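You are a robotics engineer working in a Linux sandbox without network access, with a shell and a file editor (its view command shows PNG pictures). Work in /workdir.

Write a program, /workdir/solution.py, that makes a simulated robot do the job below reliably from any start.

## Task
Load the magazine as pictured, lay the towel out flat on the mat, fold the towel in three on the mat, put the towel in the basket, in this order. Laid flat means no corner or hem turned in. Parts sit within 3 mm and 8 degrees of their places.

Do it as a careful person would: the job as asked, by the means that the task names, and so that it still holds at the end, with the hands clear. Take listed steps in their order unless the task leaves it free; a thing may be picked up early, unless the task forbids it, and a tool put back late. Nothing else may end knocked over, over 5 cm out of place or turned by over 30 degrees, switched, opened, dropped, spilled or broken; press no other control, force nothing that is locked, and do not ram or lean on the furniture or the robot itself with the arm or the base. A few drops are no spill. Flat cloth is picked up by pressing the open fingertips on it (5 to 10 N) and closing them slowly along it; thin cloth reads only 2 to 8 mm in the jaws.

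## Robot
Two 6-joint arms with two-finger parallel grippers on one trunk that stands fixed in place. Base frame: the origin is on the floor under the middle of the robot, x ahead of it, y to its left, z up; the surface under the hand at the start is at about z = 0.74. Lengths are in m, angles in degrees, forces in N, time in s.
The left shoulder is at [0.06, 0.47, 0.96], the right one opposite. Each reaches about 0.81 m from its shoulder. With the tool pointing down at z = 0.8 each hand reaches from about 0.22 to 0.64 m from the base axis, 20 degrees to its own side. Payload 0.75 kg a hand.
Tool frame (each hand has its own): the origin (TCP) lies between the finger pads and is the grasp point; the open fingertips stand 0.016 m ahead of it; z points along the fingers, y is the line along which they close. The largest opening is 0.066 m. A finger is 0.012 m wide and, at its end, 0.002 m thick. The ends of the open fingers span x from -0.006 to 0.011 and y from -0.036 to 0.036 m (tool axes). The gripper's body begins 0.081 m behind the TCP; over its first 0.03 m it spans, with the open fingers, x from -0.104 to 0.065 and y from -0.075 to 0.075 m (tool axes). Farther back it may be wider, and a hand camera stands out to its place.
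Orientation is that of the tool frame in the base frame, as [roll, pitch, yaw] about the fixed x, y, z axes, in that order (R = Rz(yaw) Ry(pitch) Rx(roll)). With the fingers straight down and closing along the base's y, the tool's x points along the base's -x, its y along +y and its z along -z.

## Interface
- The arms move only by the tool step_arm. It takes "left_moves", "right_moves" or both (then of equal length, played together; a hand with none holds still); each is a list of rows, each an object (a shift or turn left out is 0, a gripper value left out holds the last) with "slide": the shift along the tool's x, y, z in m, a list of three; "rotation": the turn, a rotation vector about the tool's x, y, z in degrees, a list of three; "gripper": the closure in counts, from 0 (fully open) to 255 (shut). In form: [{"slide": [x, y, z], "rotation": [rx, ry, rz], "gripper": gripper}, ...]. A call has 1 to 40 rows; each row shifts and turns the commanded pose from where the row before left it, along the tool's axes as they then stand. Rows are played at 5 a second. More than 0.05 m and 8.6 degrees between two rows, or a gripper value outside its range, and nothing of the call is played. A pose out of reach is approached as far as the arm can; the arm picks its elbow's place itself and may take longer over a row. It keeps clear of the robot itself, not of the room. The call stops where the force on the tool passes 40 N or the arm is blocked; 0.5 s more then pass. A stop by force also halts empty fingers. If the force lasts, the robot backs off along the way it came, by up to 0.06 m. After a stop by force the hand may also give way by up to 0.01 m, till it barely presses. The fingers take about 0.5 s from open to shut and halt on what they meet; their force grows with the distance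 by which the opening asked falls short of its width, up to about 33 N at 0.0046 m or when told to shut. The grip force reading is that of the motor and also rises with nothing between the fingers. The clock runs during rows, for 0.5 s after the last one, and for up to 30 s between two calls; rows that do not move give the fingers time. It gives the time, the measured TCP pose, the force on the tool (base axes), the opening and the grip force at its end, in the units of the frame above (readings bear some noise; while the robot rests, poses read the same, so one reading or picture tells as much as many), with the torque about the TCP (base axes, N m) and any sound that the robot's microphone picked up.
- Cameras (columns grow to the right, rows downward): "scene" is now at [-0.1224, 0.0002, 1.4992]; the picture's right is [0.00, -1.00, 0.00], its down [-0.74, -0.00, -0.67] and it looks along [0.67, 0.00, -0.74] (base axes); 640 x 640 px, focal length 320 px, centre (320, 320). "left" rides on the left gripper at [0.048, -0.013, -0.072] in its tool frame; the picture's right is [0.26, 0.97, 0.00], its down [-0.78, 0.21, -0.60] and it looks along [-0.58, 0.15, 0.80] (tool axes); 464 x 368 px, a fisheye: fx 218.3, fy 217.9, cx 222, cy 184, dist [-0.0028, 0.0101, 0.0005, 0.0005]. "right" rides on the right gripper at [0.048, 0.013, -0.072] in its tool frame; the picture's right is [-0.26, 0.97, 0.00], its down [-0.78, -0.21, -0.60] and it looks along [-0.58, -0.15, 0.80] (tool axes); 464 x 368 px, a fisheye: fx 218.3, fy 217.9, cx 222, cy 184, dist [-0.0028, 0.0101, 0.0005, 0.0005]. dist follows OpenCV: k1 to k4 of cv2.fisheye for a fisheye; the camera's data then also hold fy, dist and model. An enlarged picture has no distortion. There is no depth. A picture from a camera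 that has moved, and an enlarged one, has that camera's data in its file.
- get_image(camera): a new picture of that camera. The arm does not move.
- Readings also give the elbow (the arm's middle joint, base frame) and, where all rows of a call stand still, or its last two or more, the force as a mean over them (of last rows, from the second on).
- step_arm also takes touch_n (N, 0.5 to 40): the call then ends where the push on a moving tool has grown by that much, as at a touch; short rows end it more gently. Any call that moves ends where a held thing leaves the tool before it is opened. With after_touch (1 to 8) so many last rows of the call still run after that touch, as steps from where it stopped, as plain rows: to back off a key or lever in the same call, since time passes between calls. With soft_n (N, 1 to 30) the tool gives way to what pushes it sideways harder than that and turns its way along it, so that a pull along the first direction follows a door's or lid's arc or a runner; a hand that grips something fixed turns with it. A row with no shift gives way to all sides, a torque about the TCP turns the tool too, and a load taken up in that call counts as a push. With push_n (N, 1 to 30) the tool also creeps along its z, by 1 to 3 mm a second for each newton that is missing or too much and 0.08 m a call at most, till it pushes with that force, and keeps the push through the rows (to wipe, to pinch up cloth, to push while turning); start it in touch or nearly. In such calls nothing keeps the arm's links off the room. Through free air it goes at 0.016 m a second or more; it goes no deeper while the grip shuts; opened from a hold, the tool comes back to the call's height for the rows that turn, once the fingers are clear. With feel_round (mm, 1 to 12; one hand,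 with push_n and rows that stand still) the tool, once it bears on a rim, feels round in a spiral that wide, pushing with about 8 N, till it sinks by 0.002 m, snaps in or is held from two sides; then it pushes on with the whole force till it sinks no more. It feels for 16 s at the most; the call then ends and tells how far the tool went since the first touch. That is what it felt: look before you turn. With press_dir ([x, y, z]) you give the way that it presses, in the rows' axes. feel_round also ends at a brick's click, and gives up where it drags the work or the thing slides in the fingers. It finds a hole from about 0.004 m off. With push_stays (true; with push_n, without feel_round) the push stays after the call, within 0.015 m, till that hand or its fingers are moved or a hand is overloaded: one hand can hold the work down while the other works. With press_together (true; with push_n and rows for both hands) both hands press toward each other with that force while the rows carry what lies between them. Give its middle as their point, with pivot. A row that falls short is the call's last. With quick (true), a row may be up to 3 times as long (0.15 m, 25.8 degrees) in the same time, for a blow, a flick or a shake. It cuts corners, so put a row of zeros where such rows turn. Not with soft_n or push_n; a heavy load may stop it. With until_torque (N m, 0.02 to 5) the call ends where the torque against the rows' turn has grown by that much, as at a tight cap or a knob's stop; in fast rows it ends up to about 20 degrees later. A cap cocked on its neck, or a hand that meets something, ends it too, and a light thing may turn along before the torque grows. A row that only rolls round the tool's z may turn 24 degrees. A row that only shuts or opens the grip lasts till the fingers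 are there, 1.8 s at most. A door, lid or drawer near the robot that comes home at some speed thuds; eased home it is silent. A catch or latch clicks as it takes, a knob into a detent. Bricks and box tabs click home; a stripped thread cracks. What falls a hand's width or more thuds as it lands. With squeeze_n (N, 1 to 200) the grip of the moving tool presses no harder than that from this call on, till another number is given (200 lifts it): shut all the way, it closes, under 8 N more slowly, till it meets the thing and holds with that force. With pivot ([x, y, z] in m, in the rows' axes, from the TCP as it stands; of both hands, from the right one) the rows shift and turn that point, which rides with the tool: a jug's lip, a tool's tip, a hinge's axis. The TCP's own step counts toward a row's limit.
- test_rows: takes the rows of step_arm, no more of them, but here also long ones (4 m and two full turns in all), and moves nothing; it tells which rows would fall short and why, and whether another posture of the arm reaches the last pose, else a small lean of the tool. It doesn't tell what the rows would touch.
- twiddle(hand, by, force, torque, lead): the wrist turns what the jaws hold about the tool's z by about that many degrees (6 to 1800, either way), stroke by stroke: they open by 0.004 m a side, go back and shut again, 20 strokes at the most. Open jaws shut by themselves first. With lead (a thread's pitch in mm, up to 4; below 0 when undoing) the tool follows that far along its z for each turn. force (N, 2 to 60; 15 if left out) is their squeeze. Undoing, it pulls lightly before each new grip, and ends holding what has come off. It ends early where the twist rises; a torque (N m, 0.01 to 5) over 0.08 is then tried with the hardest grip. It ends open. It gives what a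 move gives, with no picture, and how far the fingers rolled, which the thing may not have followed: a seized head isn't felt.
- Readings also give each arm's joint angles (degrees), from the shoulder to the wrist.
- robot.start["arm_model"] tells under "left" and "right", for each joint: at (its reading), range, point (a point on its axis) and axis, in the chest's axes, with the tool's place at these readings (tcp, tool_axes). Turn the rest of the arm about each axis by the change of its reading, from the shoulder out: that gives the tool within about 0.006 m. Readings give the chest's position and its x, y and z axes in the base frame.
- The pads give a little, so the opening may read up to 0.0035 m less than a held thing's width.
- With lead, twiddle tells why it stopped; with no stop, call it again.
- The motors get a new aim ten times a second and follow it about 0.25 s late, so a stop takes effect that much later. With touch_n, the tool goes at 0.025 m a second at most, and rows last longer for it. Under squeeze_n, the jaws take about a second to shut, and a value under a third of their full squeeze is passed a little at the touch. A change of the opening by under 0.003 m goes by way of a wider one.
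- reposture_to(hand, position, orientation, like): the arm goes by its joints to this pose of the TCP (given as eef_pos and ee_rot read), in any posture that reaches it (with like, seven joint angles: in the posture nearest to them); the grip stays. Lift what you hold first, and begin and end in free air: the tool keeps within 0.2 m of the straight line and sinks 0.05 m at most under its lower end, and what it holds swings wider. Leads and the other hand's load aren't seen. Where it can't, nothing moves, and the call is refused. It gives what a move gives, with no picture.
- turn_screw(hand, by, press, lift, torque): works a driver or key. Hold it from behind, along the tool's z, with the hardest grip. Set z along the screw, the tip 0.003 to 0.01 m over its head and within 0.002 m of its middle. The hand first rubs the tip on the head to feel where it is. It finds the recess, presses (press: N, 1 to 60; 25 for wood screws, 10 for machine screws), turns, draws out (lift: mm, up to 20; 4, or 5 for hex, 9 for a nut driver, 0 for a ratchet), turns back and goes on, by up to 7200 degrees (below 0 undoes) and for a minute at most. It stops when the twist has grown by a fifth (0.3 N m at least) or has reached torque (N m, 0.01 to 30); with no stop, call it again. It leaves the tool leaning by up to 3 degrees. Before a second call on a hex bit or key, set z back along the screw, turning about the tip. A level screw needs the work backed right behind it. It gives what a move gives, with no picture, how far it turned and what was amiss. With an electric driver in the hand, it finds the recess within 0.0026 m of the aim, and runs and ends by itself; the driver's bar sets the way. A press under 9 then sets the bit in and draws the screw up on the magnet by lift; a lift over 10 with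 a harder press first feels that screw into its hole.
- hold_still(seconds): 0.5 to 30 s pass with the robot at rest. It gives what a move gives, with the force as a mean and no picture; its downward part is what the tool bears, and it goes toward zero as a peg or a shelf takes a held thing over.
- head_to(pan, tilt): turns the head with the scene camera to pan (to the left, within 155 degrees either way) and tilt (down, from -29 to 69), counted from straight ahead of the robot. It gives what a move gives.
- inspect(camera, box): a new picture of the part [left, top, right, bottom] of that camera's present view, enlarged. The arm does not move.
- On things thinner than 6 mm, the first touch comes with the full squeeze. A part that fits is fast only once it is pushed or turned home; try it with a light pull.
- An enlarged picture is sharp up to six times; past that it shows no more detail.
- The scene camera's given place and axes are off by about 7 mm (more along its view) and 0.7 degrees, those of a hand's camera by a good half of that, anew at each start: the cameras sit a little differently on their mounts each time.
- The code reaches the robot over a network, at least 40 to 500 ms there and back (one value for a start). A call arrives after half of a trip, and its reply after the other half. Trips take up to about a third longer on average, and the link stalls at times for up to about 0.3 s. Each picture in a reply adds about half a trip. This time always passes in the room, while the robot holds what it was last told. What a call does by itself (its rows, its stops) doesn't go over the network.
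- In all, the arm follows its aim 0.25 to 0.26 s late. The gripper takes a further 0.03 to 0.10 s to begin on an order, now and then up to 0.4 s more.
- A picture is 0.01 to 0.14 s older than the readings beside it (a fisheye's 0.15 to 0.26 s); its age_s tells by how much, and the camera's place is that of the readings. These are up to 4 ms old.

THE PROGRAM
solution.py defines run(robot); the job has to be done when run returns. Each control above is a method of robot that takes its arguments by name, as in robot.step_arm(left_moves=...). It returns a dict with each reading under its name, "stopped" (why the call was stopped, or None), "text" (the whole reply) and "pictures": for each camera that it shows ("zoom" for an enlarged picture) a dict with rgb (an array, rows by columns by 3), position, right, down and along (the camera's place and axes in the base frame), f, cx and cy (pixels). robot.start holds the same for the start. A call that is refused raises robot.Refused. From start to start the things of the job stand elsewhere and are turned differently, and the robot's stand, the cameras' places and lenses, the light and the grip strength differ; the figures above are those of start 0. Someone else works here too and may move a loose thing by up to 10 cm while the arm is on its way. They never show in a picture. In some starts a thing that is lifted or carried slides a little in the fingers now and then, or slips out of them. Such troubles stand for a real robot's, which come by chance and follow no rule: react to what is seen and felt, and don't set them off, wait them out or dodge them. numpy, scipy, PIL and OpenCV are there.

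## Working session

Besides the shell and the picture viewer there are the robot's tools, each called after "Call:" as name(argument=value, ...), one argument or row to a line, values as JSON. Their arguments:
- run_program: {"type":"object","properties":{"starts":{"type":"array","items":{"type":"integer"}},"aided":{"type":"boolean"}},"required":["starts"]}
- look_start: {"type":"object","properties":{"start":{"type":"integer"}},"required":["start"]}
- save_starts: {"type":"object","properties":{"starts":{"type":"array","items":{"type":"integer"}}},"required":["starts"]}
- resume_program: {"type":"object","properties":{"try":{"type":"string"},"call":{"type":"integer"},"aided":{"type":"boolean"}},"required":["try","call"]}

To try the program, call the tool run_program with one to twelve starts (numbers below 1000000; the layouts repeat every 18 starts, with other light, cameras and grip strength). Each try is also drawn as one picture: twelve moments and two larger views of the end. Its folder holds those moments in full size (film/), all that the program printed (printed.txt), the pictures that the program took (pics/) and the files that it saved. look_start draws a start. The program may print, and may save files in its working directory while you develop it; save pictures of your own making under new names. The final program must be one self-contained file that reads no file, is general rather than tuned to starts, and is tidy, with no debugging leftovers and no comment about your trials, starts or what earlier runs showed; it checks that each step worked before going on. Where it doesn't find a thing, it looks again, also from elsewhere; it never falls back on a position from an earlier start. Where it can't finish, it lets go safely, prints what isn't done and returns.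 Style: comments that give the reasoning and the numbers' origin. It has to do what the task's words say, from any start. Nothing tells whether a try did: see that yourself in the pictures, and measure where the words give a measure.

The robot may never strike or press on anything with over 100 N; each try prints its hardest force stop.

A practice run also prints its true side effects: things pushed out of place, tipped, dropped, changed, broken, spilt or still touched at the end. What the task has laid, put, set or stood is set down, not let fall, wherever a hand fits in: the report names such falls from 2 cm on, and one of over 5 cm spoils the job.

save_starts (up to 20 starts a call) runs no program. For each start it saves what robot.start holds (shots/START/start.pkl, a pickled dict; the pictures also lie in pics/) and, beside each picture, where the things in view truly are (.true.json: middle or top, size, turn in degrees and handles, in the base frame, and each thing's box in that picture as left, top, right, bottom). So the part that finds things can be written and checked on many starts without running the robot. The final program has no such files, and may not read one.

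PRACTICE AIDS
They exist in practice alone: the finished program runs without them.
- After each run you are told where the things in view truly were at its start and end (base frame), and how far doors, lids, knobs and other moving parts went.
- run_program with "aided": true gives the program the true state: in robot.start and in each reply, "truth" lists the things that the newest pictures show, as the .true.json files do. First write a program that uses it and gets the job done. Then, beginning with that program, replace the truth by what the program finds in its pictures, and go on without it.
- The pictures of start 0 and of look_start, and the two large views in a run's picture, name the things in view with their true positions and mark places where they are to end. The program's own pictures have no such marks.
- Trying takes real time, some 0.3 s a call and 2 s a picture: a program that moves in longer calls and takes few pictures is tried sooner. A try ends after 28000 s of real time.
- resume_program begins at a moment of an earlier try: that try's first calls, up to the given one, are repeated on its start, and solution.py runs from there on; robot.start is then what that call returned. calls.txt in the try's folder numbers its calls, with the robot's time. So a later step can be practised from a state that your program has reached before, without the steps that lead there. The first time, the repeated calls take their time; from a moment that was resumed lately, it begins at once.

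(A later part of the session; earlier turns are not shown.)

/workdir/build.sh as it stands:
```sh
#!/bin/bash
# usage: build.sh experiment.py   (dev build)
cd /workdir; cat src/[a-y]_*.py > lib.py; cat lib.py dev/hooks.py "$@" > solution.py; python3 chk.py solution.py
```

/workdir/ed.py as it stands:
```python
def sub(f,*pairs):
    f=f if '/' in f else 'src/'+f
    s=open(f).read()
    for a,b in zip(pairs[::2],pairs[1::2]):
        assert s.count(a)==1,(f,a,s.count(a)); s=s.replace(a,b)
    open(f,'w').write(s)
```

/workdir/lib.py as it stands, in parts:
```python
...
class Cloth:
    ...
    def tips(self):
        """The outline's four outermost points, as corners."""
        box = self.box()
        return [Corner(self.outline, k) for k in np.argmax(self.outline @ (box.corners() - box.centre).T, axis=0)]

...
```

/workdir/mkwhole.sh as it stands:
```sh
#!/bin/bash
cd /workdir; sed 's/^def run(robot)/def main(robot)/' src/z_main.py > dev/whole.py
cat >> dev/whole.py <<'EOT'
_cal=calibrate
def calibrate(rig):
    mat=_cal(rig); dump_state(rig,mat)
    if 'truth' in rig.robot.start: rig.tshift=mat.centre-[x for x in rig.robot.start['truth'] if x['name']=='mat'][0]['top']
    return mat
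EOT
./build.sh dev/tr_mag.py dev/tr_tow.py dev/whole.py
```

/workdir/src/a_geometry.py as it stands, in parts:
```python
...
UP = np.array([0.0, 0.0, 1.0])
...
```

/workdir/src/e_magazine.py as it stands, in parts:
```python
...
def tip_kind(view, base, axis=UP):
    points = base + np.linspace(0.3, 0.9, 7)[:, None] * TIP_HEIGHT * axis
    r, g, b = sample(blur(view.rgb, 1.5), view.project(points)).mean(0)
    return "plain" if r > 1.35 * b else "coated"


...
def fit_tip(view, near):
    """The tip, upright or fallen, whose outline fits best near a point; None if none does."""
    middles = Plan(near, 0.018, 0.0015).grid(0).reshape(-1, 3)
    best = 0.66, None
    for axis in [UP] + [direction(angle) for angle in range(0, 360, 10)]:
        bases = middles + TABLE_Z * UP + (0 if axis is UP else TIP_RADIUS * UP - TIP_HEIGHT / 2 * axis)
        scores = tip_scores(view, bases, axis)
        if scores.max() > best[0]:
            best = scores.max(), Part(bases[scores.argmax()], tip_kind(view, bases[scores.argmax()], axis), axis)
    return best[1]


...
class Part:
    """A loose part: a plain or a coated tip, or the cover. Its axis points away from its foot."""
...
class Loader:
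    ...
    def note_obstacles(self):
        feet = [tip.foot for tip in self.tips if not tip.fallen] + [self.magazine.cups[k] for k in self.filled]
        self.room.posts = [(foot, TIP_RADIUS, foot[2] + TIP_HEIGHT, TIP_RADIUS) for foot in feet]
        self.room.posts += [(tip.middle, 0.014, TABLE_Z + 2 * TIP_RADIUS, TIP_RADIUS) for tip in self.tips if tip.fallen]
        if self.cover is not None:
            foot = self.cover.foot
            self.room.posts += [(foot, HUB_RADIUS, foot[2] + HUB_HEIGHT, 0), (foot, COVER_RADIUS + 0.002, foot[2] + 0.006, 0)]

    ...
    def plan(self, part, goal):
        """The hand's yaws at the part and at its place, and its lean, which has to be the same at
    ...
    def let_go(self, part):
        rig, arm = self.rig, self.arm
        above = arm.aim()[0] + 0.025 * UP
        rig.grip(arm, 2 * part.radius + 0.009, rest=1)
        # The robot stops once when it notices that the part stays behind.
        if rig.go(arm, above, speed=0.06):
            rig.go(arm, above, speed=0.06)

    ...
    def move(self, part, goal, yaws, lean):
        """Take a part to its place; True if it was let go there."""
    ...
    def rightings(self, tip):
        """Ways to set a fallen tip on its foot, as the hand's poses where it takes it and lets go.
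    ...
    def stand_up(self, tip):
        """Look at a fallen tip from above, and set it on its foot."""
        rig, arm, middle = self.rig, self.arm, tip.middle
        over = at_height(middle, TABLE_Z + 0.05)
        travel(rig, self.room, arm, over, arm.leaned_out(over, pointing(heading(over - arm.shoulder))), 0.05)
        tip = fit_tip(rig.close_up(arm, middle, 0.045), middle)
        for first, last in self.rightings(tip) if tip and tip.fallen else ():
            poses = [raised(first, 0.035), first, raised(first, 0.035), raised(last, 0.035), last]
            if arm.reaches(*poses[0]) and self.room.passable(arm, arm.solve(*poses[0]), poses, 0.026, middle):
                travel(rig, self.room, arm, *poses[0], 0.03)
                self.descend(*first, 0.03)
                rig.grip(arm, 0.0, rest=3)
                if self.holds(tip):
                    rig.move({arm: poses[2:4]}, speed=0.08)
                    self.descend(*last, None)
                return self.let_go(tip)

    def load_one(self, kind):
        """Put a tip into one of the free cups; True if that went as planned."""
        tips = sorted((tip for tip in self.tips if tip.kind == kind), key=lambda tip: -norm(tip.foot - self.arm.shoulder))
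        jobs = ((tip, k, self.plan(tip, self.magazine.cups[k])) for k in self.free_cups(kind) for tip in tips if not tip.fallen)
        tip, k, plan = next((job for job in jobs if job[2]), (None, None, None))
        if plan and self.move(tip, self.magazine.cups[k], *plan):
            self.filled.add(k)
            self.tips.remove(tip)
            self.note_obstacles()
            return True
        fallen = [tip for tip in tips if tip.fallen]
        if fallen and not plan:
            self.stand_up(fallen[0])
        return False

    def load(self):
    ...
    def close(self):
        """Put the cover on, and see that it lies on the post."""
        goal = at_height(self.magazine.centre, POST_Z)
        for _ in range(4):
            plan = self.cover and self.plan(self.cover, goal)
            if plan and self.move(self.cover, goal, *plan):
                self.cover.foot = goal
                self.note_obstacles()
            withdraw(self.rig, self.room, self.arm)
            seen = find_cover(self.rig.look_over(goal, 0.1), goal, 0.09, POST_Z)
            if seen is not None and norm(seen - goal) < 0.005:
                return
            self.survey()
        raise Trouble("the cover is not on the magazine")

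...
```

```bash
cd /workdir && cat src/h_laundry.py
```

```text
# ----------------------------------------------------------------------------
# The towel: laying it flat, folding it and putting it away
# ----------------------------------------------------------------------------

FARTHEST = 0.712                # from a shoulder to a fingertip on the mat, with the hand leaned till its camera nearly touches


def slope(span, drop):
    """(distance to go, height) along a run that lays hanging cloth down. The hand must go
    sideways faster than it sinks, or the cloth piles up under it; the last 3 cm pull it taut."""
    return [(0.03 + (span - 0.03) * share, drop * share) for share in (1, 0.75, 0.5, 0.25, 0)] + [(0, 0)]


class Laundry(Hands):
    """The three steps with the towel."""

    def __init__(self, rig, room):
        super().__init__(rig, room)
        self.ahead, self.across = self.mat.axes
        # The towel is to lie as central on the mat as the farther arm's reach to its far corner
        # allows. The mat has 3 cm to spare on each side.
        arm = max(self.arms, key=lambda arm: norm(self.mat.centre - arm.shoulder))
        shift = np.clip((norm((self.mat.point([0.14, arm.side * 0.12]) - arm.shoulder)[:2]) - FARTHEST) / 1.4, 0, 0.022)
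        self.place = Rectangle(self.mat.point([-shift, arm.side * shift]), self.mat.yaw, [TOWEL_SIDE] * 2)
        self.tried = []             # where heaps have shown corners that were taken in vain

    # --- with one corner in the hand ---

    def trail(self, inward):
        """Let the towel hang from the right hand, then lay it along the front of the table while
        moving to the right. The corner that hung lowest ends up trailing, in the left hand's reach.
        The hand turns so that the way `inward` from its pinch trails too, or the towel would twist."""
        arm, (p, R) = self.right, self.right.aim()
        # The lane begins short of the magazine and stays in sight beyond the trunk.
        lane, first = max(self.mat.centre[0] - 0.06, 0.36), np.clip(self.mat.centre[1] + 0.17, 0.05, 0.12)
        # Along it the arm points about 40 degrees to the left, and the wrist turns 140 from there.
        turned = pointing(40 + np.clip(wrap(yaw_of(R) + 90 - heading(inward) - 40), -140, 140))

        def stage(q, lean):
            return {arm: self.reaching(arm, q, tilted(turned, direction(heading(q - arm.shoulder)), lean))}

        self.move({arm: self.reaching(arm, at_height(p, TABLE_Z + 0.15), pointing(yaw_of(R)))}, speed=0.15, swing=True)
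        stages = [stage(np.array([lane, first - 0.46 + left, TABLE_Z + 0.02 + height]), 120 * height) for left, height in slope(0.46, 0.38)]
        self.move(stage(np.array([lane, (p[1] + first) / 2, TABLE_Z + 0.44]), 50), stages[0], speed=0.2, swing=True, rest=4)
        self.move(*stages[1:], speed=0.15, swing=True)

    def hold_true_corner(self, cloth):
        """Get a real corner into the right hand, and return the opposite one. What looks like a
        corner on a heap may be a fold; then the towel trails short, and its tip is taken instead."""
        corners = sorted(cloth.corners, key=cloth.doubt)
        for _ in range(3):
            # The jaws close across the hem that will later be stretched between the hands.
            corners = [c.led_by(np.cross(c.inward, UP)) for c in corners if all(norm(c.point - p) > 0.015 for p in self.tried)]
            try:
                corner, R = self.first_in_reach(self.right, corners)
            except OutOfReach:
                inward = self.take_anywhere(self.right, self.see())
            else:
                self.tried.append(corner.point)
                self.take(self.right, corner, R)
                inward = corner.inward
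            self.tried = []
            self.trail(inward)
            held = self.right.pose()[0]
            tip = self.see().farthest(lambda outline: norm(outline - held))
            # The diagonal is 0.42 m, of which the pinch and the lifted end take up to 9 cm.
            if norm(tip.point - held) > 0.325:
                return tip
            self.let_go(self.right)
            corners = [tip]
        raise Trouble("no corner of the towel was found")

    def first_in_reach(self, arm, corners):
        """The first corner on the table that a hand can take, with the hand's axes."""
        for corner in corners:
            if self.mat.local(corner.point)[0] > -TABLE_EDGE:
                try:
                    return corner, self.corner_stance(arm, corner, 90)
                except OutOfReach:
                    continue
        raise OutOfReach("no corner of the towel is in the %s hand's reach" % arm.name)

    # --- with two points in the hands ---

    def pair(self, middle, height, width, axes):
        """The stage with the hands on either side of `middle`, their bodies leaned apart if need be."""
        for tilt in range(0, 41, 5):
            stage = {arm: self.reaching(arm, at_height(middle + arm.side * width / 2 * self.across, MAT_Z + height),
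                                        tilted(axes[arm], -arm.side * self.across, tilt)) for arm in self.arms}
            if apart(*(arm_shape(arm, arm.solve(*pose)) for arm, pose in stage.items())) > 0.04:
                return stage
        raise OutOfReach("the hands are in each other's way")

    def hang(self, middle, drop, axes, most):
        """Lift the towel clear and draw the hands apart till it is taut, which shows in their
        falling behind. Returns their distance."""
        width = min(norm(self.left.pose()[0] - self.right.pose()[0]), most)
        self.move({arm: self.reaching(arm, at_height(arm.aim()[0], TABLE_Z + 0.12), arm.aim()[1]) for arm in self.arms}, speed=0.12)
        self.move(self.pair(middle, drop + 0.07, width, axes), speed=0.15, rest=2)
        while width < most:
            width += 0.012
            self.move(self.pair(middle, drop + 0.07, width, axes), speed=0.06, rest=1)
            reached = norm(self.left.pose()[0] - self.right.pose()[0])
            if width - reached > 0.007:
                return reached - 0.003
        return width

    def lay(self, drop, most):
        """Lay what hangs between the hands on the mat, moving away from the robot. The hands end
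        6 cm short of the far hem's place, as the 3 cm of cloth beyond their pinches are still
        turned back on top."""
        middle, end = self.place.point([-0.06, 0]), self.place.point([TOWEL_SIDE / 2 - 0.058, 0])
        # Both hands turn with the line between them, so that neither twists its corner.
        angle = heading(self.across) - heading(self.left.aim()[0] - self.right.aim()[0])
        axes = {arm: self.turned(arm, angle, middle + arm.side * 0.13 * self.across) for arm in self.arms}
        width = self.hang(middle, drop, axes, most)
        stages = [self.pair(end - left * self.ahead, 0.015 + height, width, axes)
                  for left, height in slope(min(end[0] - TRUNK_X - 0.02, drop + 0.06), drop)]
        self.move(stages[0], speed=0.15, rest=4)
        self.move(*stages[1:], speed=0.12)

    def open_out(self, cloth):
        """From any heap to a towel that lies roughly open, its near corners free.

        Held at a corner and on the far hem 7 cm from the opposite one, the towel hangs in two
        unequal flaps. Laid down so, the longer one is on top, and shows a corner next to the first."""
        tip = self.hold_true_corner(cloth)
        self.take(self.left, *self.first_in_reach(self.left, [tip.hem_point(self.ahead)]))
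        self.lay(0.24, 0.30)
        self.let_go(self.left)
        held = self.right.pose()[0]
        corner = self.see().farthest(lambda outline: -outline @ self.ahead)
        self.take(self.left, *self.first_in_reach(self.left, [corner.led_by(corner.point - held, (0.009, 0.014))]))
        self.lay(0.26, 0.29)
        self.let_go(*self.arms)

    def near_corners(self, cloth):
        """The ends {arm: corner} of a whole hem that faces the robot, or None."""
        best = 0.3, None
        for first in cloth.corners:
            for second in cloth.corners:
                hem = first.point - second.point
                beyond = direction(heading(hem) - 90)
                if (0.21 < norm(hem) < 0.315 and beyond @ self.ahead > 0.6 and (cloth.centre - first.point) @ beyond > 0.06
                        and first.inward @ hem < 0 < second.inward @ hem and min(first.inward @ beyond, second.inward @ beyond) > 0.3):
                    doubt = (cloth.doubt(first) + cloth.doubt(second)) / 2 + 1.5 * abs(norm(hem) - TOWEL_SIDE) + 0.1 * (1 - beyond @ self.ahead)
                    if doubt < best[0]:
                        best = doubt, {self.left: first, self.right: second}
        if best[1] is None and cloth.share > 0.78:
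            # A corner is turned under, but the box shows where it belongs.
            box = cloth.box()
            return {arm: tip.moved(box.point([-1, arm.side] * box.size / 2), box.axes * [[1], [-arm.side]])
                    for arm, tip in zip(self.arms, cloth.tips()[::-1])}
        return best[1]

    def lay_again(self, corners):
        """Take the near hem's ends and lay the towel anew. The pinches close across that hem:
        their pleats then run along it, and the towel hangs at its full width."""
        beyond = np.cross(corners[self.left].point - corners[self.right].point, UP)
        axes, beside = {}, [parked(self.right)]
        for arm in self.arms:
            axes[arm] = self.corner_stance(arm, corners[arm].led_by(beyond, (0.009, 0.014)), 30, beside)
            beside = self.corner_grip(corners[arm], axes[arm]).course()
        for arm in self.arms:
            self.take(arm, corners[arm], axes[arm])
        self.lay(0.26, 0.29)
        self.let_go(*self.arms)

    def turn_out(self, cloth, done):
        """Turn out the flap that laying leaves on the far hem. One fingertip holds the towel while
        the other slides against the flap's edge; once a part has tipped over, the rest follows.
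        The line is the one where most is missing, or near the middle, and not among those `done`.
        Returns whether there was one."""
        box = cloth.box()
        outline, lines = box.local(cloth.outline), []
        for station in np.linspace(-1, 1, 21) * (box.size[1] / 2 - 0.025):
            hems = outline[np.abs(outline[:, 1] - station) < 0.002, 0]
            if len(hems) and 0.012 < TOWEL_SIDE - np.ptp(hems) < 0.09 and all(abs(s - station) > 0.03 for s in done):
                lines.append((np.ptp(hems) + 0.1 * abs(station), station, hems.min(), hems.max()))
        for _, station, near, far in sorted(lines):
            # The raised fold hides about 8 mm of the flap's width; the stroke begins 2 cm before its edge.
            flap = max(TOWEL_SIDE - (far - near), 0.022) + 0.008
            if self.stroke(cloth, *(box.point([u, station]) for u in (far - flap - 0.02, far + flap / 2, near + 0.03))):
                done.append(station)
                return True
        return False

    def iron(self, cloth, done):
        """Stroke out a corner that has kept a curl from the pinch, unless its number is among
        those `done`. Returns whether there was one."""
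        points, short = cloth.apexes()
        for k in np.argsort(-short):
            if BLUNT <= short[k] < 0.035 and k not in done:
                done.append(k)
                outward = unit(points[k] - cloth.centre)
                # Where the arm's reach ends, the stroke does so early.
                if any(self.stroke(cloth, points[k] - (short[k] + 0.045) * outward, points[k] - early * outward,
                                   cloth.centre - 0.04 * outward) for early in (0.006, 0.02)):
                    return True
        return False

    def smooth(self, cloth, done):
        """Pull the towel taut where it is narrowest, across or lengthwise, on a line that is not
        among those `done`. Returns whether there was one."""
        box = cloth.box()
        outline, lines = box.local(cloth.outline), []
        for axis in (0, 1):
            for station in np.linspace(-1, 1, 13) * (box.size[1 - axis] / 2 - 0.018):
                hems = outline[np.abs(outline[:, 1 - axis] - station) < 0.002, axis]
                if len(hems) and TOWEL_SIDE - np.ptp(hems) > 0.008 and all(a != axis or abs(s - station) > 0.03 for a, s in done):
                    lines.append((np.ptp(hems), axis, station, hems.min(), hems.max()))
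        for _, axis, station, low, high in sorted(lines):
            middle, along = box.centre + station * box.axes[1 - axis], box.axes[axis]
            # What the whole box lacks is made up mostly on the side that is wrinkled.
            rough = np.array([cloth.unevenness(middle + 0.7 * hem * along, 0.045) for hem in (high, low)]) ** 2
            ends = box.size[axis] / 2 + (TOWEL_SIDE - box.size[axis]) * rough / rough.sum()
            ways = [(middle + (hem - sign * 0.012) * along, middle + sign * (end - 0.008) * along)
                    for sign, hem, end in zip((1, -1), (high, low), ends)]
            try:
                self.tug(dict(zip(self.arms if axis == 1 or station > 0 else self.arms[::-1], ways)))
            except OutOfReach:
                continue
            done.append((axis, station))
            return True
        return False

    def lay_flat(self):
        """Work on the towel till it is seen flat on the mat, and return it as seen."""
        laid, strokes, ironed, tugs = False, [], [], []
        for _ in range(40):
            cloth = self.see()
            # The mat's edge is only 4 mm high, and a hem may reach a little over it.
            placed = self.mat.outside(cloth.outline).max() < 0.012
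            flat = placed and cloth.lies_flat()
            if flat and (cloth.share > 0.98 or len(tugs) > 1):
                return cloth
            try:
                if laid and not flat and cloth.share > 0.75 and len(strokes) < 3 and self.turn_out(cloth, strokes):
                    continue
                if placed and cloth.share > 0.94 and self.iron(cloth, ironed):
                    continue
                if placed and cloth.share > 0.94 and len(tugs) < 2 and self.smooth(cloth, tugs):
                    continue
                if flat:
                    return cloth
                # A hem that has been held and has not opened the towel was a fold.
                corners = cloth.share > (0.7 if laid else 0.5) and self.near_corners(cloth)
                laid, strokes, ironed, tugs = True, [], [], []
                if corners:
                    self.lay_again(corners)
                else:
                    self.open_out(cloth)
            except Trouble as trouble:
                self.recover(trouble)
        raise Trouble("the towel would not lie flat")

    # --- folding ---

    def fold(self, cloth):
        """Fold in three like a Z, in one motion: both side hems are pinched a third from the far
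        end, and that line is carried over to the near hem. The far third follows and ends on top."""
        box = cloth.box()
        ahead, third = box.axes[0], box.size[0] / 3
        radius = third - PINCH / 2
        # The hand rolls with the cloth by 25 degrees, or less where the trunk is in its way.
        roll = np.clip(450 * (box.centre[0] - box.size[0] / 2 - TRUNK_X - 0.09), 0, 25)

        def grip(arm, R):
            return self.grip_for(box.point([third / 2, arm.side * (box.size[1] / 2 - 0.018)]), R, PINCH, -ahead)

        def arc(arm, R):
            """About the first crease."""
            poses = []
            for angle in (45, 70, 90, 115, 140, 160, 180):
                p = box.point([-third / 2 + radius * np.cos(np.radians(angle)), arm.side * (box.size[1] / 2 - 0.018)])
                height = max(0.005 + radius * np.sin(np.radians(angle)), 0.02)
                poses.append(self.reaching(arm, at_height(p, MAT_Z + height), tilted(pointing(yaw_of(R), 4), ahead, roll * angle / 180)))
            return poses

        axes, beside = {}, [parked(self.right)]
        for arm in self.arms:
            axes[arm] = self.stance(arm, lambda R: grip(arm, R).course() + arc(arm, R), box.yaw - 90 * arm.side, 30, 12, PINCH, beside)
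            beside = grip(arm, axes[arm]).poses(2)
        grips = {arm: grip(arm, axes[arm]) for arm in self.arms}
        for arm in self.arms:
            self.hover(arm, grips[arm].pose(PINCH), PINCH)
        self.check_unmoved(cloth)
        if not (self.pinch(grips) or self.pinch({arm: grip(arm, axes[arm]) for arm in self.arms if arm not in self.grips})):
            raise Trouble("a side of the towel was not caught")
        arcs = {arm: arc(arm, axes[arm]) for arm in self.arms}
        self.move(*[dict(zip(arcs, poses)) for poses in zip(*arcs.values())], speed=0.08)
        self.let_go(*self.arms)

    # --- the basket ---

    def stow(self, cloth):
        """Take the strip's right end and draw it over the basket's left rim. Its tail stays in
        touch with the table, which keeps the layers together."""
        arm, box, basket = self.right, cloth.box(), self.room.basket
        across, opening = box.axes[1], 0.064
        edge = box.point([-0.008, -box.size[1] / 2])

        def grip(R):
            return self.grip_for(edge + (opening / 2 - 0.006) * across, R, opening, across, STACK_STEP)

        R = self.stance(arm, lambda R: grip(R).course() + [raised(grip(R).pose(0), 0.1)], box.yaw, 0, 24, opening / 2)
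        self.hover(arm, grip(R).pose(opening), MAX_OPENING)
        self.check_unmoved(cloth)
        if not self.pinch({arm: grip(R)}, 6):
            raise Trouble("the folded towel was not caught")
        p, held = arm.aim()
        lift = [{arm: (p + along * across + height * UP, held)} for along, height in ((-0.015, 0), (0.01, 0.04), (0.04, 0.08))]
        self.move(*lift[1:], speed=0.08, rest=1)
        # A layer that was missed still lies where the strip's near corner was, in the head's sight.
        view = self.rig.look_over(edge + 0.06 * across, 0.13)
        spots = box.point([[u - box.size[0] / 2, v - box.size[1] / 2] for u in np.arange(0.01, 0.035, 0.005) for v in np.arange(0.015, 0.06, 0.005)])
        if np.mean(sample(redness(view.rgb), view.project(spots)) > RED) > 0.15:
            self.move(*lift[1::-1], speed=0.08)
            self.let_go(arm)
            raise Trouble("the towel's lowest layer was not caught")
        turned = rot_z(np.radians(basket.yaw + 90 - box.yaw)) @ R

        def stage(u, height):
            return {arm: self.reaching(arm, at_height(basket.point([u, -0.012]), MAT_Z + height), turned)}

        for first in np.arange(-0.24, -0.07, 0.01):
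            tail = basket.point([first - 0.08, 0.06]) + 0.05 * UP
            if self.room.gap(tail[None]) > 0.01 or first > -0.17:
                try:
                    stages = [stage(first, 0.34), stage(first, 0.275), stage(0.4 * first, 0.225)]
                    break
                except OutOfReach:
                    continue
        else:
            raise OutOfReach("the basket is too far away")
        self.move({arm: self.reaching(arm, at_height(p + 0.05 * across, MAT_Z + 0.2), R)},
                  {arm: self.reaching(arm, at_height(p + 0.05 * across + 0.04 * box.axes[0], MAT_Z + 0.34), R)}, stages[0], speed=0.12, swing=True, rest=4)
        self.move(*stages[1:], stage(0.02, 0.15), stage(0.08, 0.075), stage(0.122, 0.03), stage(0.112, 0.025), speed=0.1)
        self.let_go(arm)

    def is_folded(self, cloth):
        """Whether the towel is a strip a third as wide as it is long. The top layer's hem may
        stand up, and then seems 2 cm further away."""
        width, length = cloth.box().size
        return 0.085 < width < 0.135 and 0.27 < length < 0.325 and cloth.share < 0.42

    def is_stowed(self):
        """Whether the towel lies at full length inside the basket's rim."""
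        cloth = self.see()
        # What lies inside is seen through the rim's opening; the basket's place is good to 8 mm.
        outline = cloth.view.on_plane(cloth.view.project(cloth.outline), BASKET_RIM_Z)
        return self.room.basket.outside(outline).max() < 0.008 and cloth.box().size.max() > 0.24

    def find_basket(self):
        """The basket as it stands now."""
        for _ in range(2):
            basket = find_basket(self.rig.look())
            if basket:
                self.room.basket = basket
                return basket
        raise Trouble("the basket was not found")

    def run(self, done):
        """Do the three steps, and keep the list `done` of those that hold."""
        for _ in range(8):
            folded = "folded" in done and self.is_folded(cloth := self.see())
            if not folded:
                done.clear()
                cloth = self.lay_flat()
                done.append("flat")
            try:
                if not folded:
                    self.fold(cloth)
                    cloth = self.see()
                    if not (self.is_folded(cloth) and self.mat.outside(cloth.outline).max() < 0.02):
                        raise Trouble("the fold came out crooked")
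                    done.append("folded")
                self.find_basket()
                self.stow(cloth)
                if not self.is_stowed():
                    done.remove("folded")
                    raise Trouble("the towel does not lie well in the basket")
                done.append("stowed")
                return
            except Trouble as trouble:
                self.recover(trouble)
        raise Trouble("the towel would not be folded and put away")
```

```bash
cd /workdir && cat t38.py; cat dev/topple.py dev/e15.py; cat dev/tr_mag.py | head -80
```

```text
from dv import *
import time,lib
run='047_start34'; arms,mat,room=offline(run)
class FR:
    left=arms[0]
L=Loader(FR,room); V=views(run,'survey')
for k in (0,2,len(V)-2):
    L.views=lambda:iter([(V[k],mat.centre+[0.02,0.42,0],0.36),(V[k+1],room.magazine.centre+[0.08,0.02,0],0.12)]); t=time.time(); L.survey(); print([t.kind[0]+'_'*t.fallen for t in L.tips],L.filled,time.time()-t)
t=time.time(); print(fit_tip(V[0],L.tips[0].foot).__dict__,time.time()-t)
L.tips=[];L.note_obstacles()
for xy in ([.3,.2],[.42,.1],[.45,.45],[.6,.38]):
  out=[]
  for a in range(0,360,30):
    tip=Part(np.array([*xy,TABLE_Z+0.008]),'plain',direction(a)); arm=arms[0]; r=None
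    for k,(first,last) in enumerate(L.rightings(tip)):
        poses = [raised(first, 0.035), first, raised(first, 0.035), raised(last, 0.035), last]
        if arm.reaches(*poses[0]) and room.passable(arm, arm.solve(*poses[0]), poses, 0.026, tip.middle): r=k; break
    out.append(r)
  print(xy,out)
_mv0=Loader.move; _cnt=[0]
def _topple(s,part,goal,yaws,lean):
    _cnt[0]+=1
    if _cnt[0] not in (3,8) or lean: return _mv0(s,part,goal,yaws,lean)
    rig,arm=s.rig,s.arm
    if s.pick(part,yaws[0],lean) is None: return False
    p=at_height(part.foot,TABLE_Z+0.04)
    if _cnt[0]==3: rig.go(arm,p,pointing(yaws[0],46),speed=0.1); rig.go(arm,p-0.018*UP,speed=0.05)
    else: rig.go(arm,p,pointing(yaws[0])@turn([0.6,0,0]),speed=0.1)
    s.let_go(part); log('TOPPLED'); return False
Loader.move=_topple
def main(robot):
    rig,mat=begin(robot); room=Room(rig,mat); log('call',rig.robot.n)
    try: Loader(rig,room).run()
    except Trouble as e: print(e)
    print('call',rig.robot.n)
trace(Loader,'survey',lambda s,a,r:([t.kind[0]+'_'*t.fallen for t in s.tips],sorted(map(int,s.filled)),s.cover and s.cover.foot))
trace(Loader,'pick',lambda s,a,r:(a[0].kind,a[0].foot,int(a[1]),a[2],None if r is None else mm(r),s.arm.opening))
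trace(Loader,'insert',lambda s,a,r:(r,mm(s.shifts[-1]) if s.shifts else None,mm(s.arm.pose()[0]+s.arm.pose()[1]@a[1]-a[2])))
trace(Loader,'move'); trace(Loader,'stand_up',lambda s,a,r:(a[0].foot,int(heading(a[0].axis))))
```

```bash
cd /workdir && cat dev/tr_tow.py dev/hooks.py; cat dv.py
```

```text
def cs(c): return '(%d,%d) %d° %d/%d'%(*c.point[:2]*1e3,c.angle,*np.array(c.lengths)*1e3)
def _pn(s,a,r):
    return '; '.join('%s at %s close %d lean %d open %d -> %.1f slope %.1f'%(arm.name,mm(g.p[:2]),heading(g.inward),np.degrees(np.arccos(-g.R[2,2])),g.opening*1e3,arm.opening*1e3,g.slope) for arm,g in a[0].items())
trace(Hands,'pinch',_pn)
def _see(s,a,r):
    tt(); b=r.box(); return 'area %.2f box %s %s %.0f '%(r.share,mm(b.centre[:2]),mm(b.size),b.yaw)+(' | '.join(cs(c) for c in r.tips())+' short %s flat %s out %.0f'%(mm(r.apexes()[1]).round(),r.lies_flat(),s.mat.outside(r.outline).max()*1e3) if r.share>0.7 else ' | '.join(cs(c)+' d%.2f'%r.doubt(c) for c in r.corners))
trace(Hands,'see',_see)
trace(Hands,'tug',lambda s,a,r:(tt(),[[mm(p[:2]) for p in x] for x in a[0].values()],r)[1:])
trace(Hands,'press',lambda s,a,r:[(k.name[0],mm(h),mm((k.pose()[0]-k.aim()[0])[2]),k.force[2]) for k,h in r.items()])
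def _peek(s): s.rig.look_at([s.left.pose()[0]+[0,0.08,0.03],s.right.pose()[0]-[0,0.08,0.36]]); tt('hanging')
def _hang(s,a,r):
    _peek(s); return mm(r)
trace(Laundry,'hang',_hang)
def enter(cls,name):
    f=getattr(cls,name)
    def g(s,*a,**k):
        log('[%.0f #%d v%d]'%(_RIG[0].reply['time_s'],_RIG[0].robot.n,_N[0]),'STEP',name)
        if name in ('open_out','lay_again') and _RIG[0].reply['time_s']>LIMIT: raise SystemError('limit')
        try: return f(s,*a,**k)
        except Trouble as e:
            import traceback; log('TROUBLE',repr(e),[f.name for f in traceback.extract_tb(e.__traceback__)][1:]); raise
    setattr(cls,name,g)
LIMIT=1300
for n_ in ('open_out','lay_again','turn_out','iron','smooth','fold','stow'): enter(Laundry,n_)
def tt(tag=''):
    rig=_RIG[0]; c,o=towel_truth(rig) if hasattr(rig,'truth') and hasattr(rig,'tshift') else (None,None)
    if c is not None: log('[%.0f #%d v%d]'%(rig.reply['time_s'],rig.robot.n,_N[0]),tag,'truth',((c-[0,0,0.744])*1000).round().astype(int).tolist(),o)

_m0=Hands.move
def _mv(s,*a,**k):
    import sys; f=sys._getframe(1); who=f.f_code.co_name
    r=_m0(s,*a,**k)
    if who=='pinch' and 'rows' in k and any(g.step for g in f.f_locals['grips'].values()):
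        log('  close',[(x.name[0],mm(x.opening),mm(x.pose()[0]-x.aim()[0]),x.force) for x in a[0]])
    if who=='pinch' and 'rows' not in k and any(g.step for g in f.f_locals['grips'].values()): s.rig.close_up(s.right,s.right.pose()[0],0.08)
    return r
Hands.move=_mv

trace(Laundry,'is_stowed'); trace(Laundry,'is_folded')

# ---- development hooks (not part of the final program) ----
import pickle, time, base64, zlib
np.set_printoptions(precision=4,suppress=True,linewidth=170)
_N=[0]; LAGS=[]
def log(*a):
    with open('log.txt','a') as f: print(*a,file=f)
def mm(x): return (np.asarray(x)*1e3).round(1)
def trace(cls,name,fmt=lambda s,a,r:r):
    f=getattr(cls,name)
    def g(s,*a,**k):
        r=f(s,*a,**k); log('[%.0f #%d v%d]'%(_RIG[0].reply['time_s'],_RIG[0].robot.n,_N[0]),name,fmt(s,a,r)); return r
    setattr(cls,name,g)
_RIG=[None]
def _wrap():
    c0=Rig._correct
    def corr(self,view,arm):
        v=c0(self,view,arm); _N[0]+=1
        d={k:x for k,x in v.__dict__.items()}; d['rgb']=cv2.imencode('.png',v.rgb[...,::-1])[1]
        d['cam']=arm.name if arm else 'scene'; d['poses']={a.name:a.pose() for a in self.arms}; d['open']={a.name:a.opening for a in self.arms}
        import traceback; d['who']=[f.name for f in traceback.extract_stack()[-7:-1]]
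        d['t']=self.reply['time_s']; d['truth']=getattr(self,'truth',None); v.n=_N[0]
        pickle.dump(d,open('v%03d.pkl'%_N[0],'wb')); return v
    Rig._correct=corr
    t0=Rig.take
    def take(self,r):
        if 'truth' in r: self.truth=r['truth']
        odd={k:x for k,x in r.items() if not k.startswith(('left_','right_','chest','head','time','left joints','right joints','text','truth','pictures')) and x}
        odd={k:x for k,x in odd.items() if not k.startswith(('stopped ','stops so')) and 'stops so far' not in k}
        if odd: log('  [%.0f]'%r['time_s'],str(odd)[:260])
        return t0(self,r)
    Rig.take=take
_wrap()
def dump_state(rig,mat):
    pickle.dump(dict(head=rig.head_fix,mat=(mat.centre,mat.yaw),arms={a.name:(a.offsets,a.shift,a.mount) for a in rig.arms}),open('state.pkl','wb'))
def show(rig,arm,tag=''):
    p,R=arm.pose(); q,Q=arm.aim()
    log('  [%.0f]'%rig.reply['time_s'],tag,arm.name,p.round(4),'err',((p-q)*1e3).round(1),np.degrees(turn_vector(R@Q.T)).round(1),'F',arm.force,'w',arm.opening)
def truth(rig,name):
    return [t for t in rig.truth if t['name']==name]
def run(robot):
    t0=time.time()
    try: main(robot)
    except Exception as e:
        import traceback; log(traceback.format_exc()); print('EXC',repr(e),[f.name for f in traceback.extract_tb(e.__traceback__)][2:])
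    finally:
        pickle.dump(LAGS,open('lags.pkl','wb')); print('wall',round(time.time()-t0))
def towel_truth(rig):
    t=truth(rig,'towel'); return (np.array(t[0]['own_corners'])+rig.tshift,t[0]['lies_open']) if t else (None,None)
def begin(robot):
    rig=Rig(robot); mat=calibrate(rig); dump_state(rig,mat)
    if 'truth' in robot.start: rig.tshift=mat.centre-[x for x in robot.start['truth'] if x['name']=='mat'][0]['top']
    return rig,mat
_c0=Rig.look; _e0=Rig.enlarge
class _Spy:
    def __init__(s,robot,rig): s.r=robot; s.rig=rig; s.n=0
    def __getattr__(s,k):
        f=getattr(s.r,k)
        if not callable(f) or k=='Refused': return f
        def g(**kw):
            r=f(**kw); s.n+=1
            if isinstance(r,dict) and 'truth' in r: s.rig.truth=r['truth']
            return r
        return g
_i0=Rig.__init__
def _init(self,robot): _i0(self,robot); _RIG[0]=self; self.robot=_Spy(robot,self)
Rig.__init__=_init
def resume(robot,run):
    """state of an earlier run is embedded by build.sh as STATE"""
    st,model,tm=pickle.loads(zlib.decompress(base64.b64decode(STATE)))
    class R0:
        Refused=robot.Refused
        def __getattr__(s,k): return getattr(robot,k)
    r=R0(); r.start=dict(robot.hold_still(seconds=0.5)); r.start['arm_model']=model
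    r.start['pictures']={n:robot.get_image(camera=n)['pictures'][n] for n in ('left','right')}
    rig=Rig(r); rig.head_fix=st['head']; mat=Rectangle(st['mat'][0],st['mat'][1],[0.36,0.36]); rig.tshift=mat.centre-tm
    for a in rig.arms:
        a.offsets,a.shift,a.mount=st['arms'][a.name]; a.goal=a.joints+a.offsets; rig.anchor(a)
    dump_state(rig,mat); rig.look()
    return rig,mat
from lib import *
import pickle,glob
np.set_printoptions(precision=4,suppress=True,linewidth=170)
def load(f):
    d=pickle.load(open(f,'rb')); v=View.__new__(View); v.__dict__.update(d); v.rgb=cv2.imdecode(d['rgb'],1)[...,::-1].copy(); v.file=f; v.n=int(f[-7:-4]); return v
def views(run,who=None,cam=None):
    out=[]
    for f in sorted(glob.glob(f'runs/{run}/v[0-9]*.pkl')):
        d=pickle.load(open(f,'rb'))
        if (who is None or who in d['who']) and (cam is None or d['cam']==cam): out.append(load(f))
    return out
def sheet(ims,out='m.png',cols=4,w=450,labels=None):
    T=[]
    for k,i in enumerate(ims):
        lab=labels[k] if labels else ''
        if isinstance(i,View): lab=lab or i.file[5:-4].replace('start','s')+' %.0fs'%i.t; i=i.rgb
        if i.ndim==2: i=np.dstack([np.clip(i*(255 if i.max()<=1 else 1),0,255).astype(np.uint8)]*3)
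        i=cv2.resize(i,(w,int(i.shape[0]*w/i.shape[1])),interpolation=cv2.INTER_AREA if w<i.shape[1] else cv2.INTER_CUBIC); i=np.ascontiguousarray(i)
        cv2.putText(i,lab,(3,13),0,0.45,(255,255,0),1,cv2.LINE_AA); T.append(i)
    h=max(i.shape[0] for i in T); W=np.zeros((h*((len(T)+cols-1)//cols),w*cols,3),np.uint8)
    for k,i in enumerate(T): W[k//cols*h:k//cols*h+i.shape[0],k%cols*w:k%cols*w+w]=i
    cv2.imwrite(out,W[...,::-1])
import json
def start_truth(s):
    T=json.load(open(glob.glob(f'shots/{s%18}/pics/*scene*.true.json')[0]))
    return T['things'] if isinstance(T,dict) else T
def state(run): return pickle.load(open(f'runs/{run}/state.pkl','rb'))
def shift_of(run):
    s=int(run.split('start')[1]); return state(run)['mat'][0]-[t for t in start_truth(s) if t['name']=='mat'][0]['top']
def mark(v,P,col=(0,255,0),r=4,names=None):
    for k,p in enumerate(np.atleast_2d(v.project(P))):
        if not np.all(np.abs(p)<5000): continue
        cv2.circle(v.rgb,tuple(np.round(p).astype(int)),r,col,1)
        if names is not False: cv2.putText(v.rgb,str(k if names is None else names[k]),tuple(np.round(p+5).astype(int)),0,0.5,col)
def offline(run,k=0):
    """arms, mat and room of an earlier run"""
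    st=state(run); mat=Rectangle(st['mat'][0],st['mat'][1],[.36,.36]); s0=pickle.load(open('shots/%d/start.pkl'%(int(run.split('start')[1])%18),'rb'))
    arms=[Arm(n,s0) for n in ('left','right')]
    for a in arms: a.offsets,a.shift,a.mount=st['arms'][a.name]
    Z=views(run,'find_magazine'); n0=Z[0].n
    class FR:
        def look_over(s,c,h): return Z.pop(0)
    r=FR(); r.scene=[v for v in views(run,'look','scene') if v.n<n0][-1]
    return arms,mat,Room(r,mat)
```

```bash
cd /workdir && cat > e.py <<'EOF'
from ed import sub
sub('e_magazine.py',
'''        if scores.max() > best[0]:
            best = scores.max(), Part(bases[scores.argmax()], tip_kind(view, bases[scores.argmax()], axis), axis)
''','''        if scores.max() > best[0]:
            # With 36 ways to lie, one may well beat the upright outline narrowly.
            best = scores.max() + 0.05 * (axis is UP), Part(bases[scores.argmax()], tip_kind(view, bases[scores.argmax()], axis), axis)
''',
'''        """Look at a fallen tip from above, and set it on its foot."""
        rig, arm, middle = self.rig, self.arm, tip.middle
''','''        """Look at a tip that seems fallen from above, and set it on its foot.
        Returns True if it turns out to stand already."""
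        rig, arm, middle, index = self.rig, self.arm, tip.middle, self.tips.index(tip)
''',
'''        for first, last in self.rightings(tip) if tip and tip.fallen else ():
''','''        if tip and not tip.fallen:
            self.tips[index] = tip
            self.note_obstacles()
            return True
        for first, last in self.rightings(tip) if tip else ():
''',
'''                return self.let_go(tip)
''','''                self.let_go(tip)
                break
        return False
''',
'''        """Put a tip into one of the free cups; True if that went as planned."""''',
'''        """Put a tip into one of the free cups. Returns whether all is still as it was surveyed."""''',
'''        if fallen and not plan:
            self.stand_up(fallen[0])
        return False
''','''        return bool(fallen) and not plan and self.stand_up(fallen[0])
''',
'''            plan = self.cover and self.plan(self.cover, goal)
            if plan and self.move(self.cover, goal, *plan):
                self.cover.foot = goal
                self.note_obstacles()
''','''            plan = self.cover and self.plan(self.cover, goal)
            try:
                if plan and self.move(self.cover, goal, *plan):
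                    self.cover.foot = goal
                    self.note_obstacles()
            except Trouble as trouble:
                print("Trying again, as %s." % trouble)
''')
EOF
python3 e.py && ./mkwhole.sh && python3 t38.py | head -4 && ./mk.sh 500 | sed 's/open.*stow [0-9/]*//'
```

```text
undefined STATE 2477
['p', 'p', 'p', 'p', 'p', 'c', 'c', 'c', 'c', 'c'] set() 0.9641563892364502
['p', 'p', 'p', 'p', 'c', 'c', 'c', 'c', 'c'] {np.int64(0)} 0.752490758895874
['c'] {np.int64(0), np.int64(1), np.int64(2), np.int64(3), np.int64(4), np.int64(6), np.int64(7), np.int64(8), np.int64(9)} 0.7637617588043213
{'foot': array([0.4457, 0.2704, 0.74  ]), 'kind': 'coated', 'axis': array([0., 0., 1.]), 'is_tip': True, 'fallen': False, 'radius': 0.008, 'height': 0.023, 'middle': array([0.4457, 0.2704, 0.7515])} 0.1455390453338623
0 [ 0.52  -0.025] [0. 0.]  []
1 [ 0.42  -0.025] [0. 0.]  []
2 [ 0.47  -0.175] [-0.022  0.022]  []
3 [ 0.47  -0.075] [0. 0.]  []
4 [0.52  0.025] [0. 0.]  ['sing r step/<lambda>/stow']
5 [ 0.42  -0.125] [0. 0.]  []
6 [ 0.42  -0.125] [0. 0.]  []
7 [ 0.42  -0.025] [0. 0.]  []
8 [ 0.42  -0.125] [0. 0.]  []
9 [ 0.47  -0.025] [0. 0.]  []
10 [ 0.42  -0.025] [0. 0.]  []
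11 [ 0.42  -0.025] [0. 0.]  []
12 [ 0.57  -0.075] [-0.022  0.022]  ['no iron 0', 'no turn -0.12']
13 [ 0.42  -0.125] [0. 0.]  []
14 [ 0.42  -0.125] [0. 0.]  []
15 [ 0.52  -0.025] [0. 0.]  []
16 [ 0.47  -0.075] [0. 0.]  []
17 [ 0.42  -0.125] [0. 0.]  []
```

```bash
cd /workdir && sed -i 's/^LIMIT=1300/LIMIT=1400/' dev/tr_tow.py && sed -i 's/if _cnt\[0\] not in (3,8) or lean:/if _cnt[0] not in (3,8) or lean or s.room.mat.centre[0]>0.445:/' dev/topple.py && ./mkwhole.sh && ./build.sh dev/tr_mag.py dev/topple.py dev/tr_tow.py dev/whole.py
```

```text
undefined STATE 2477
undefined STATE 2477
```

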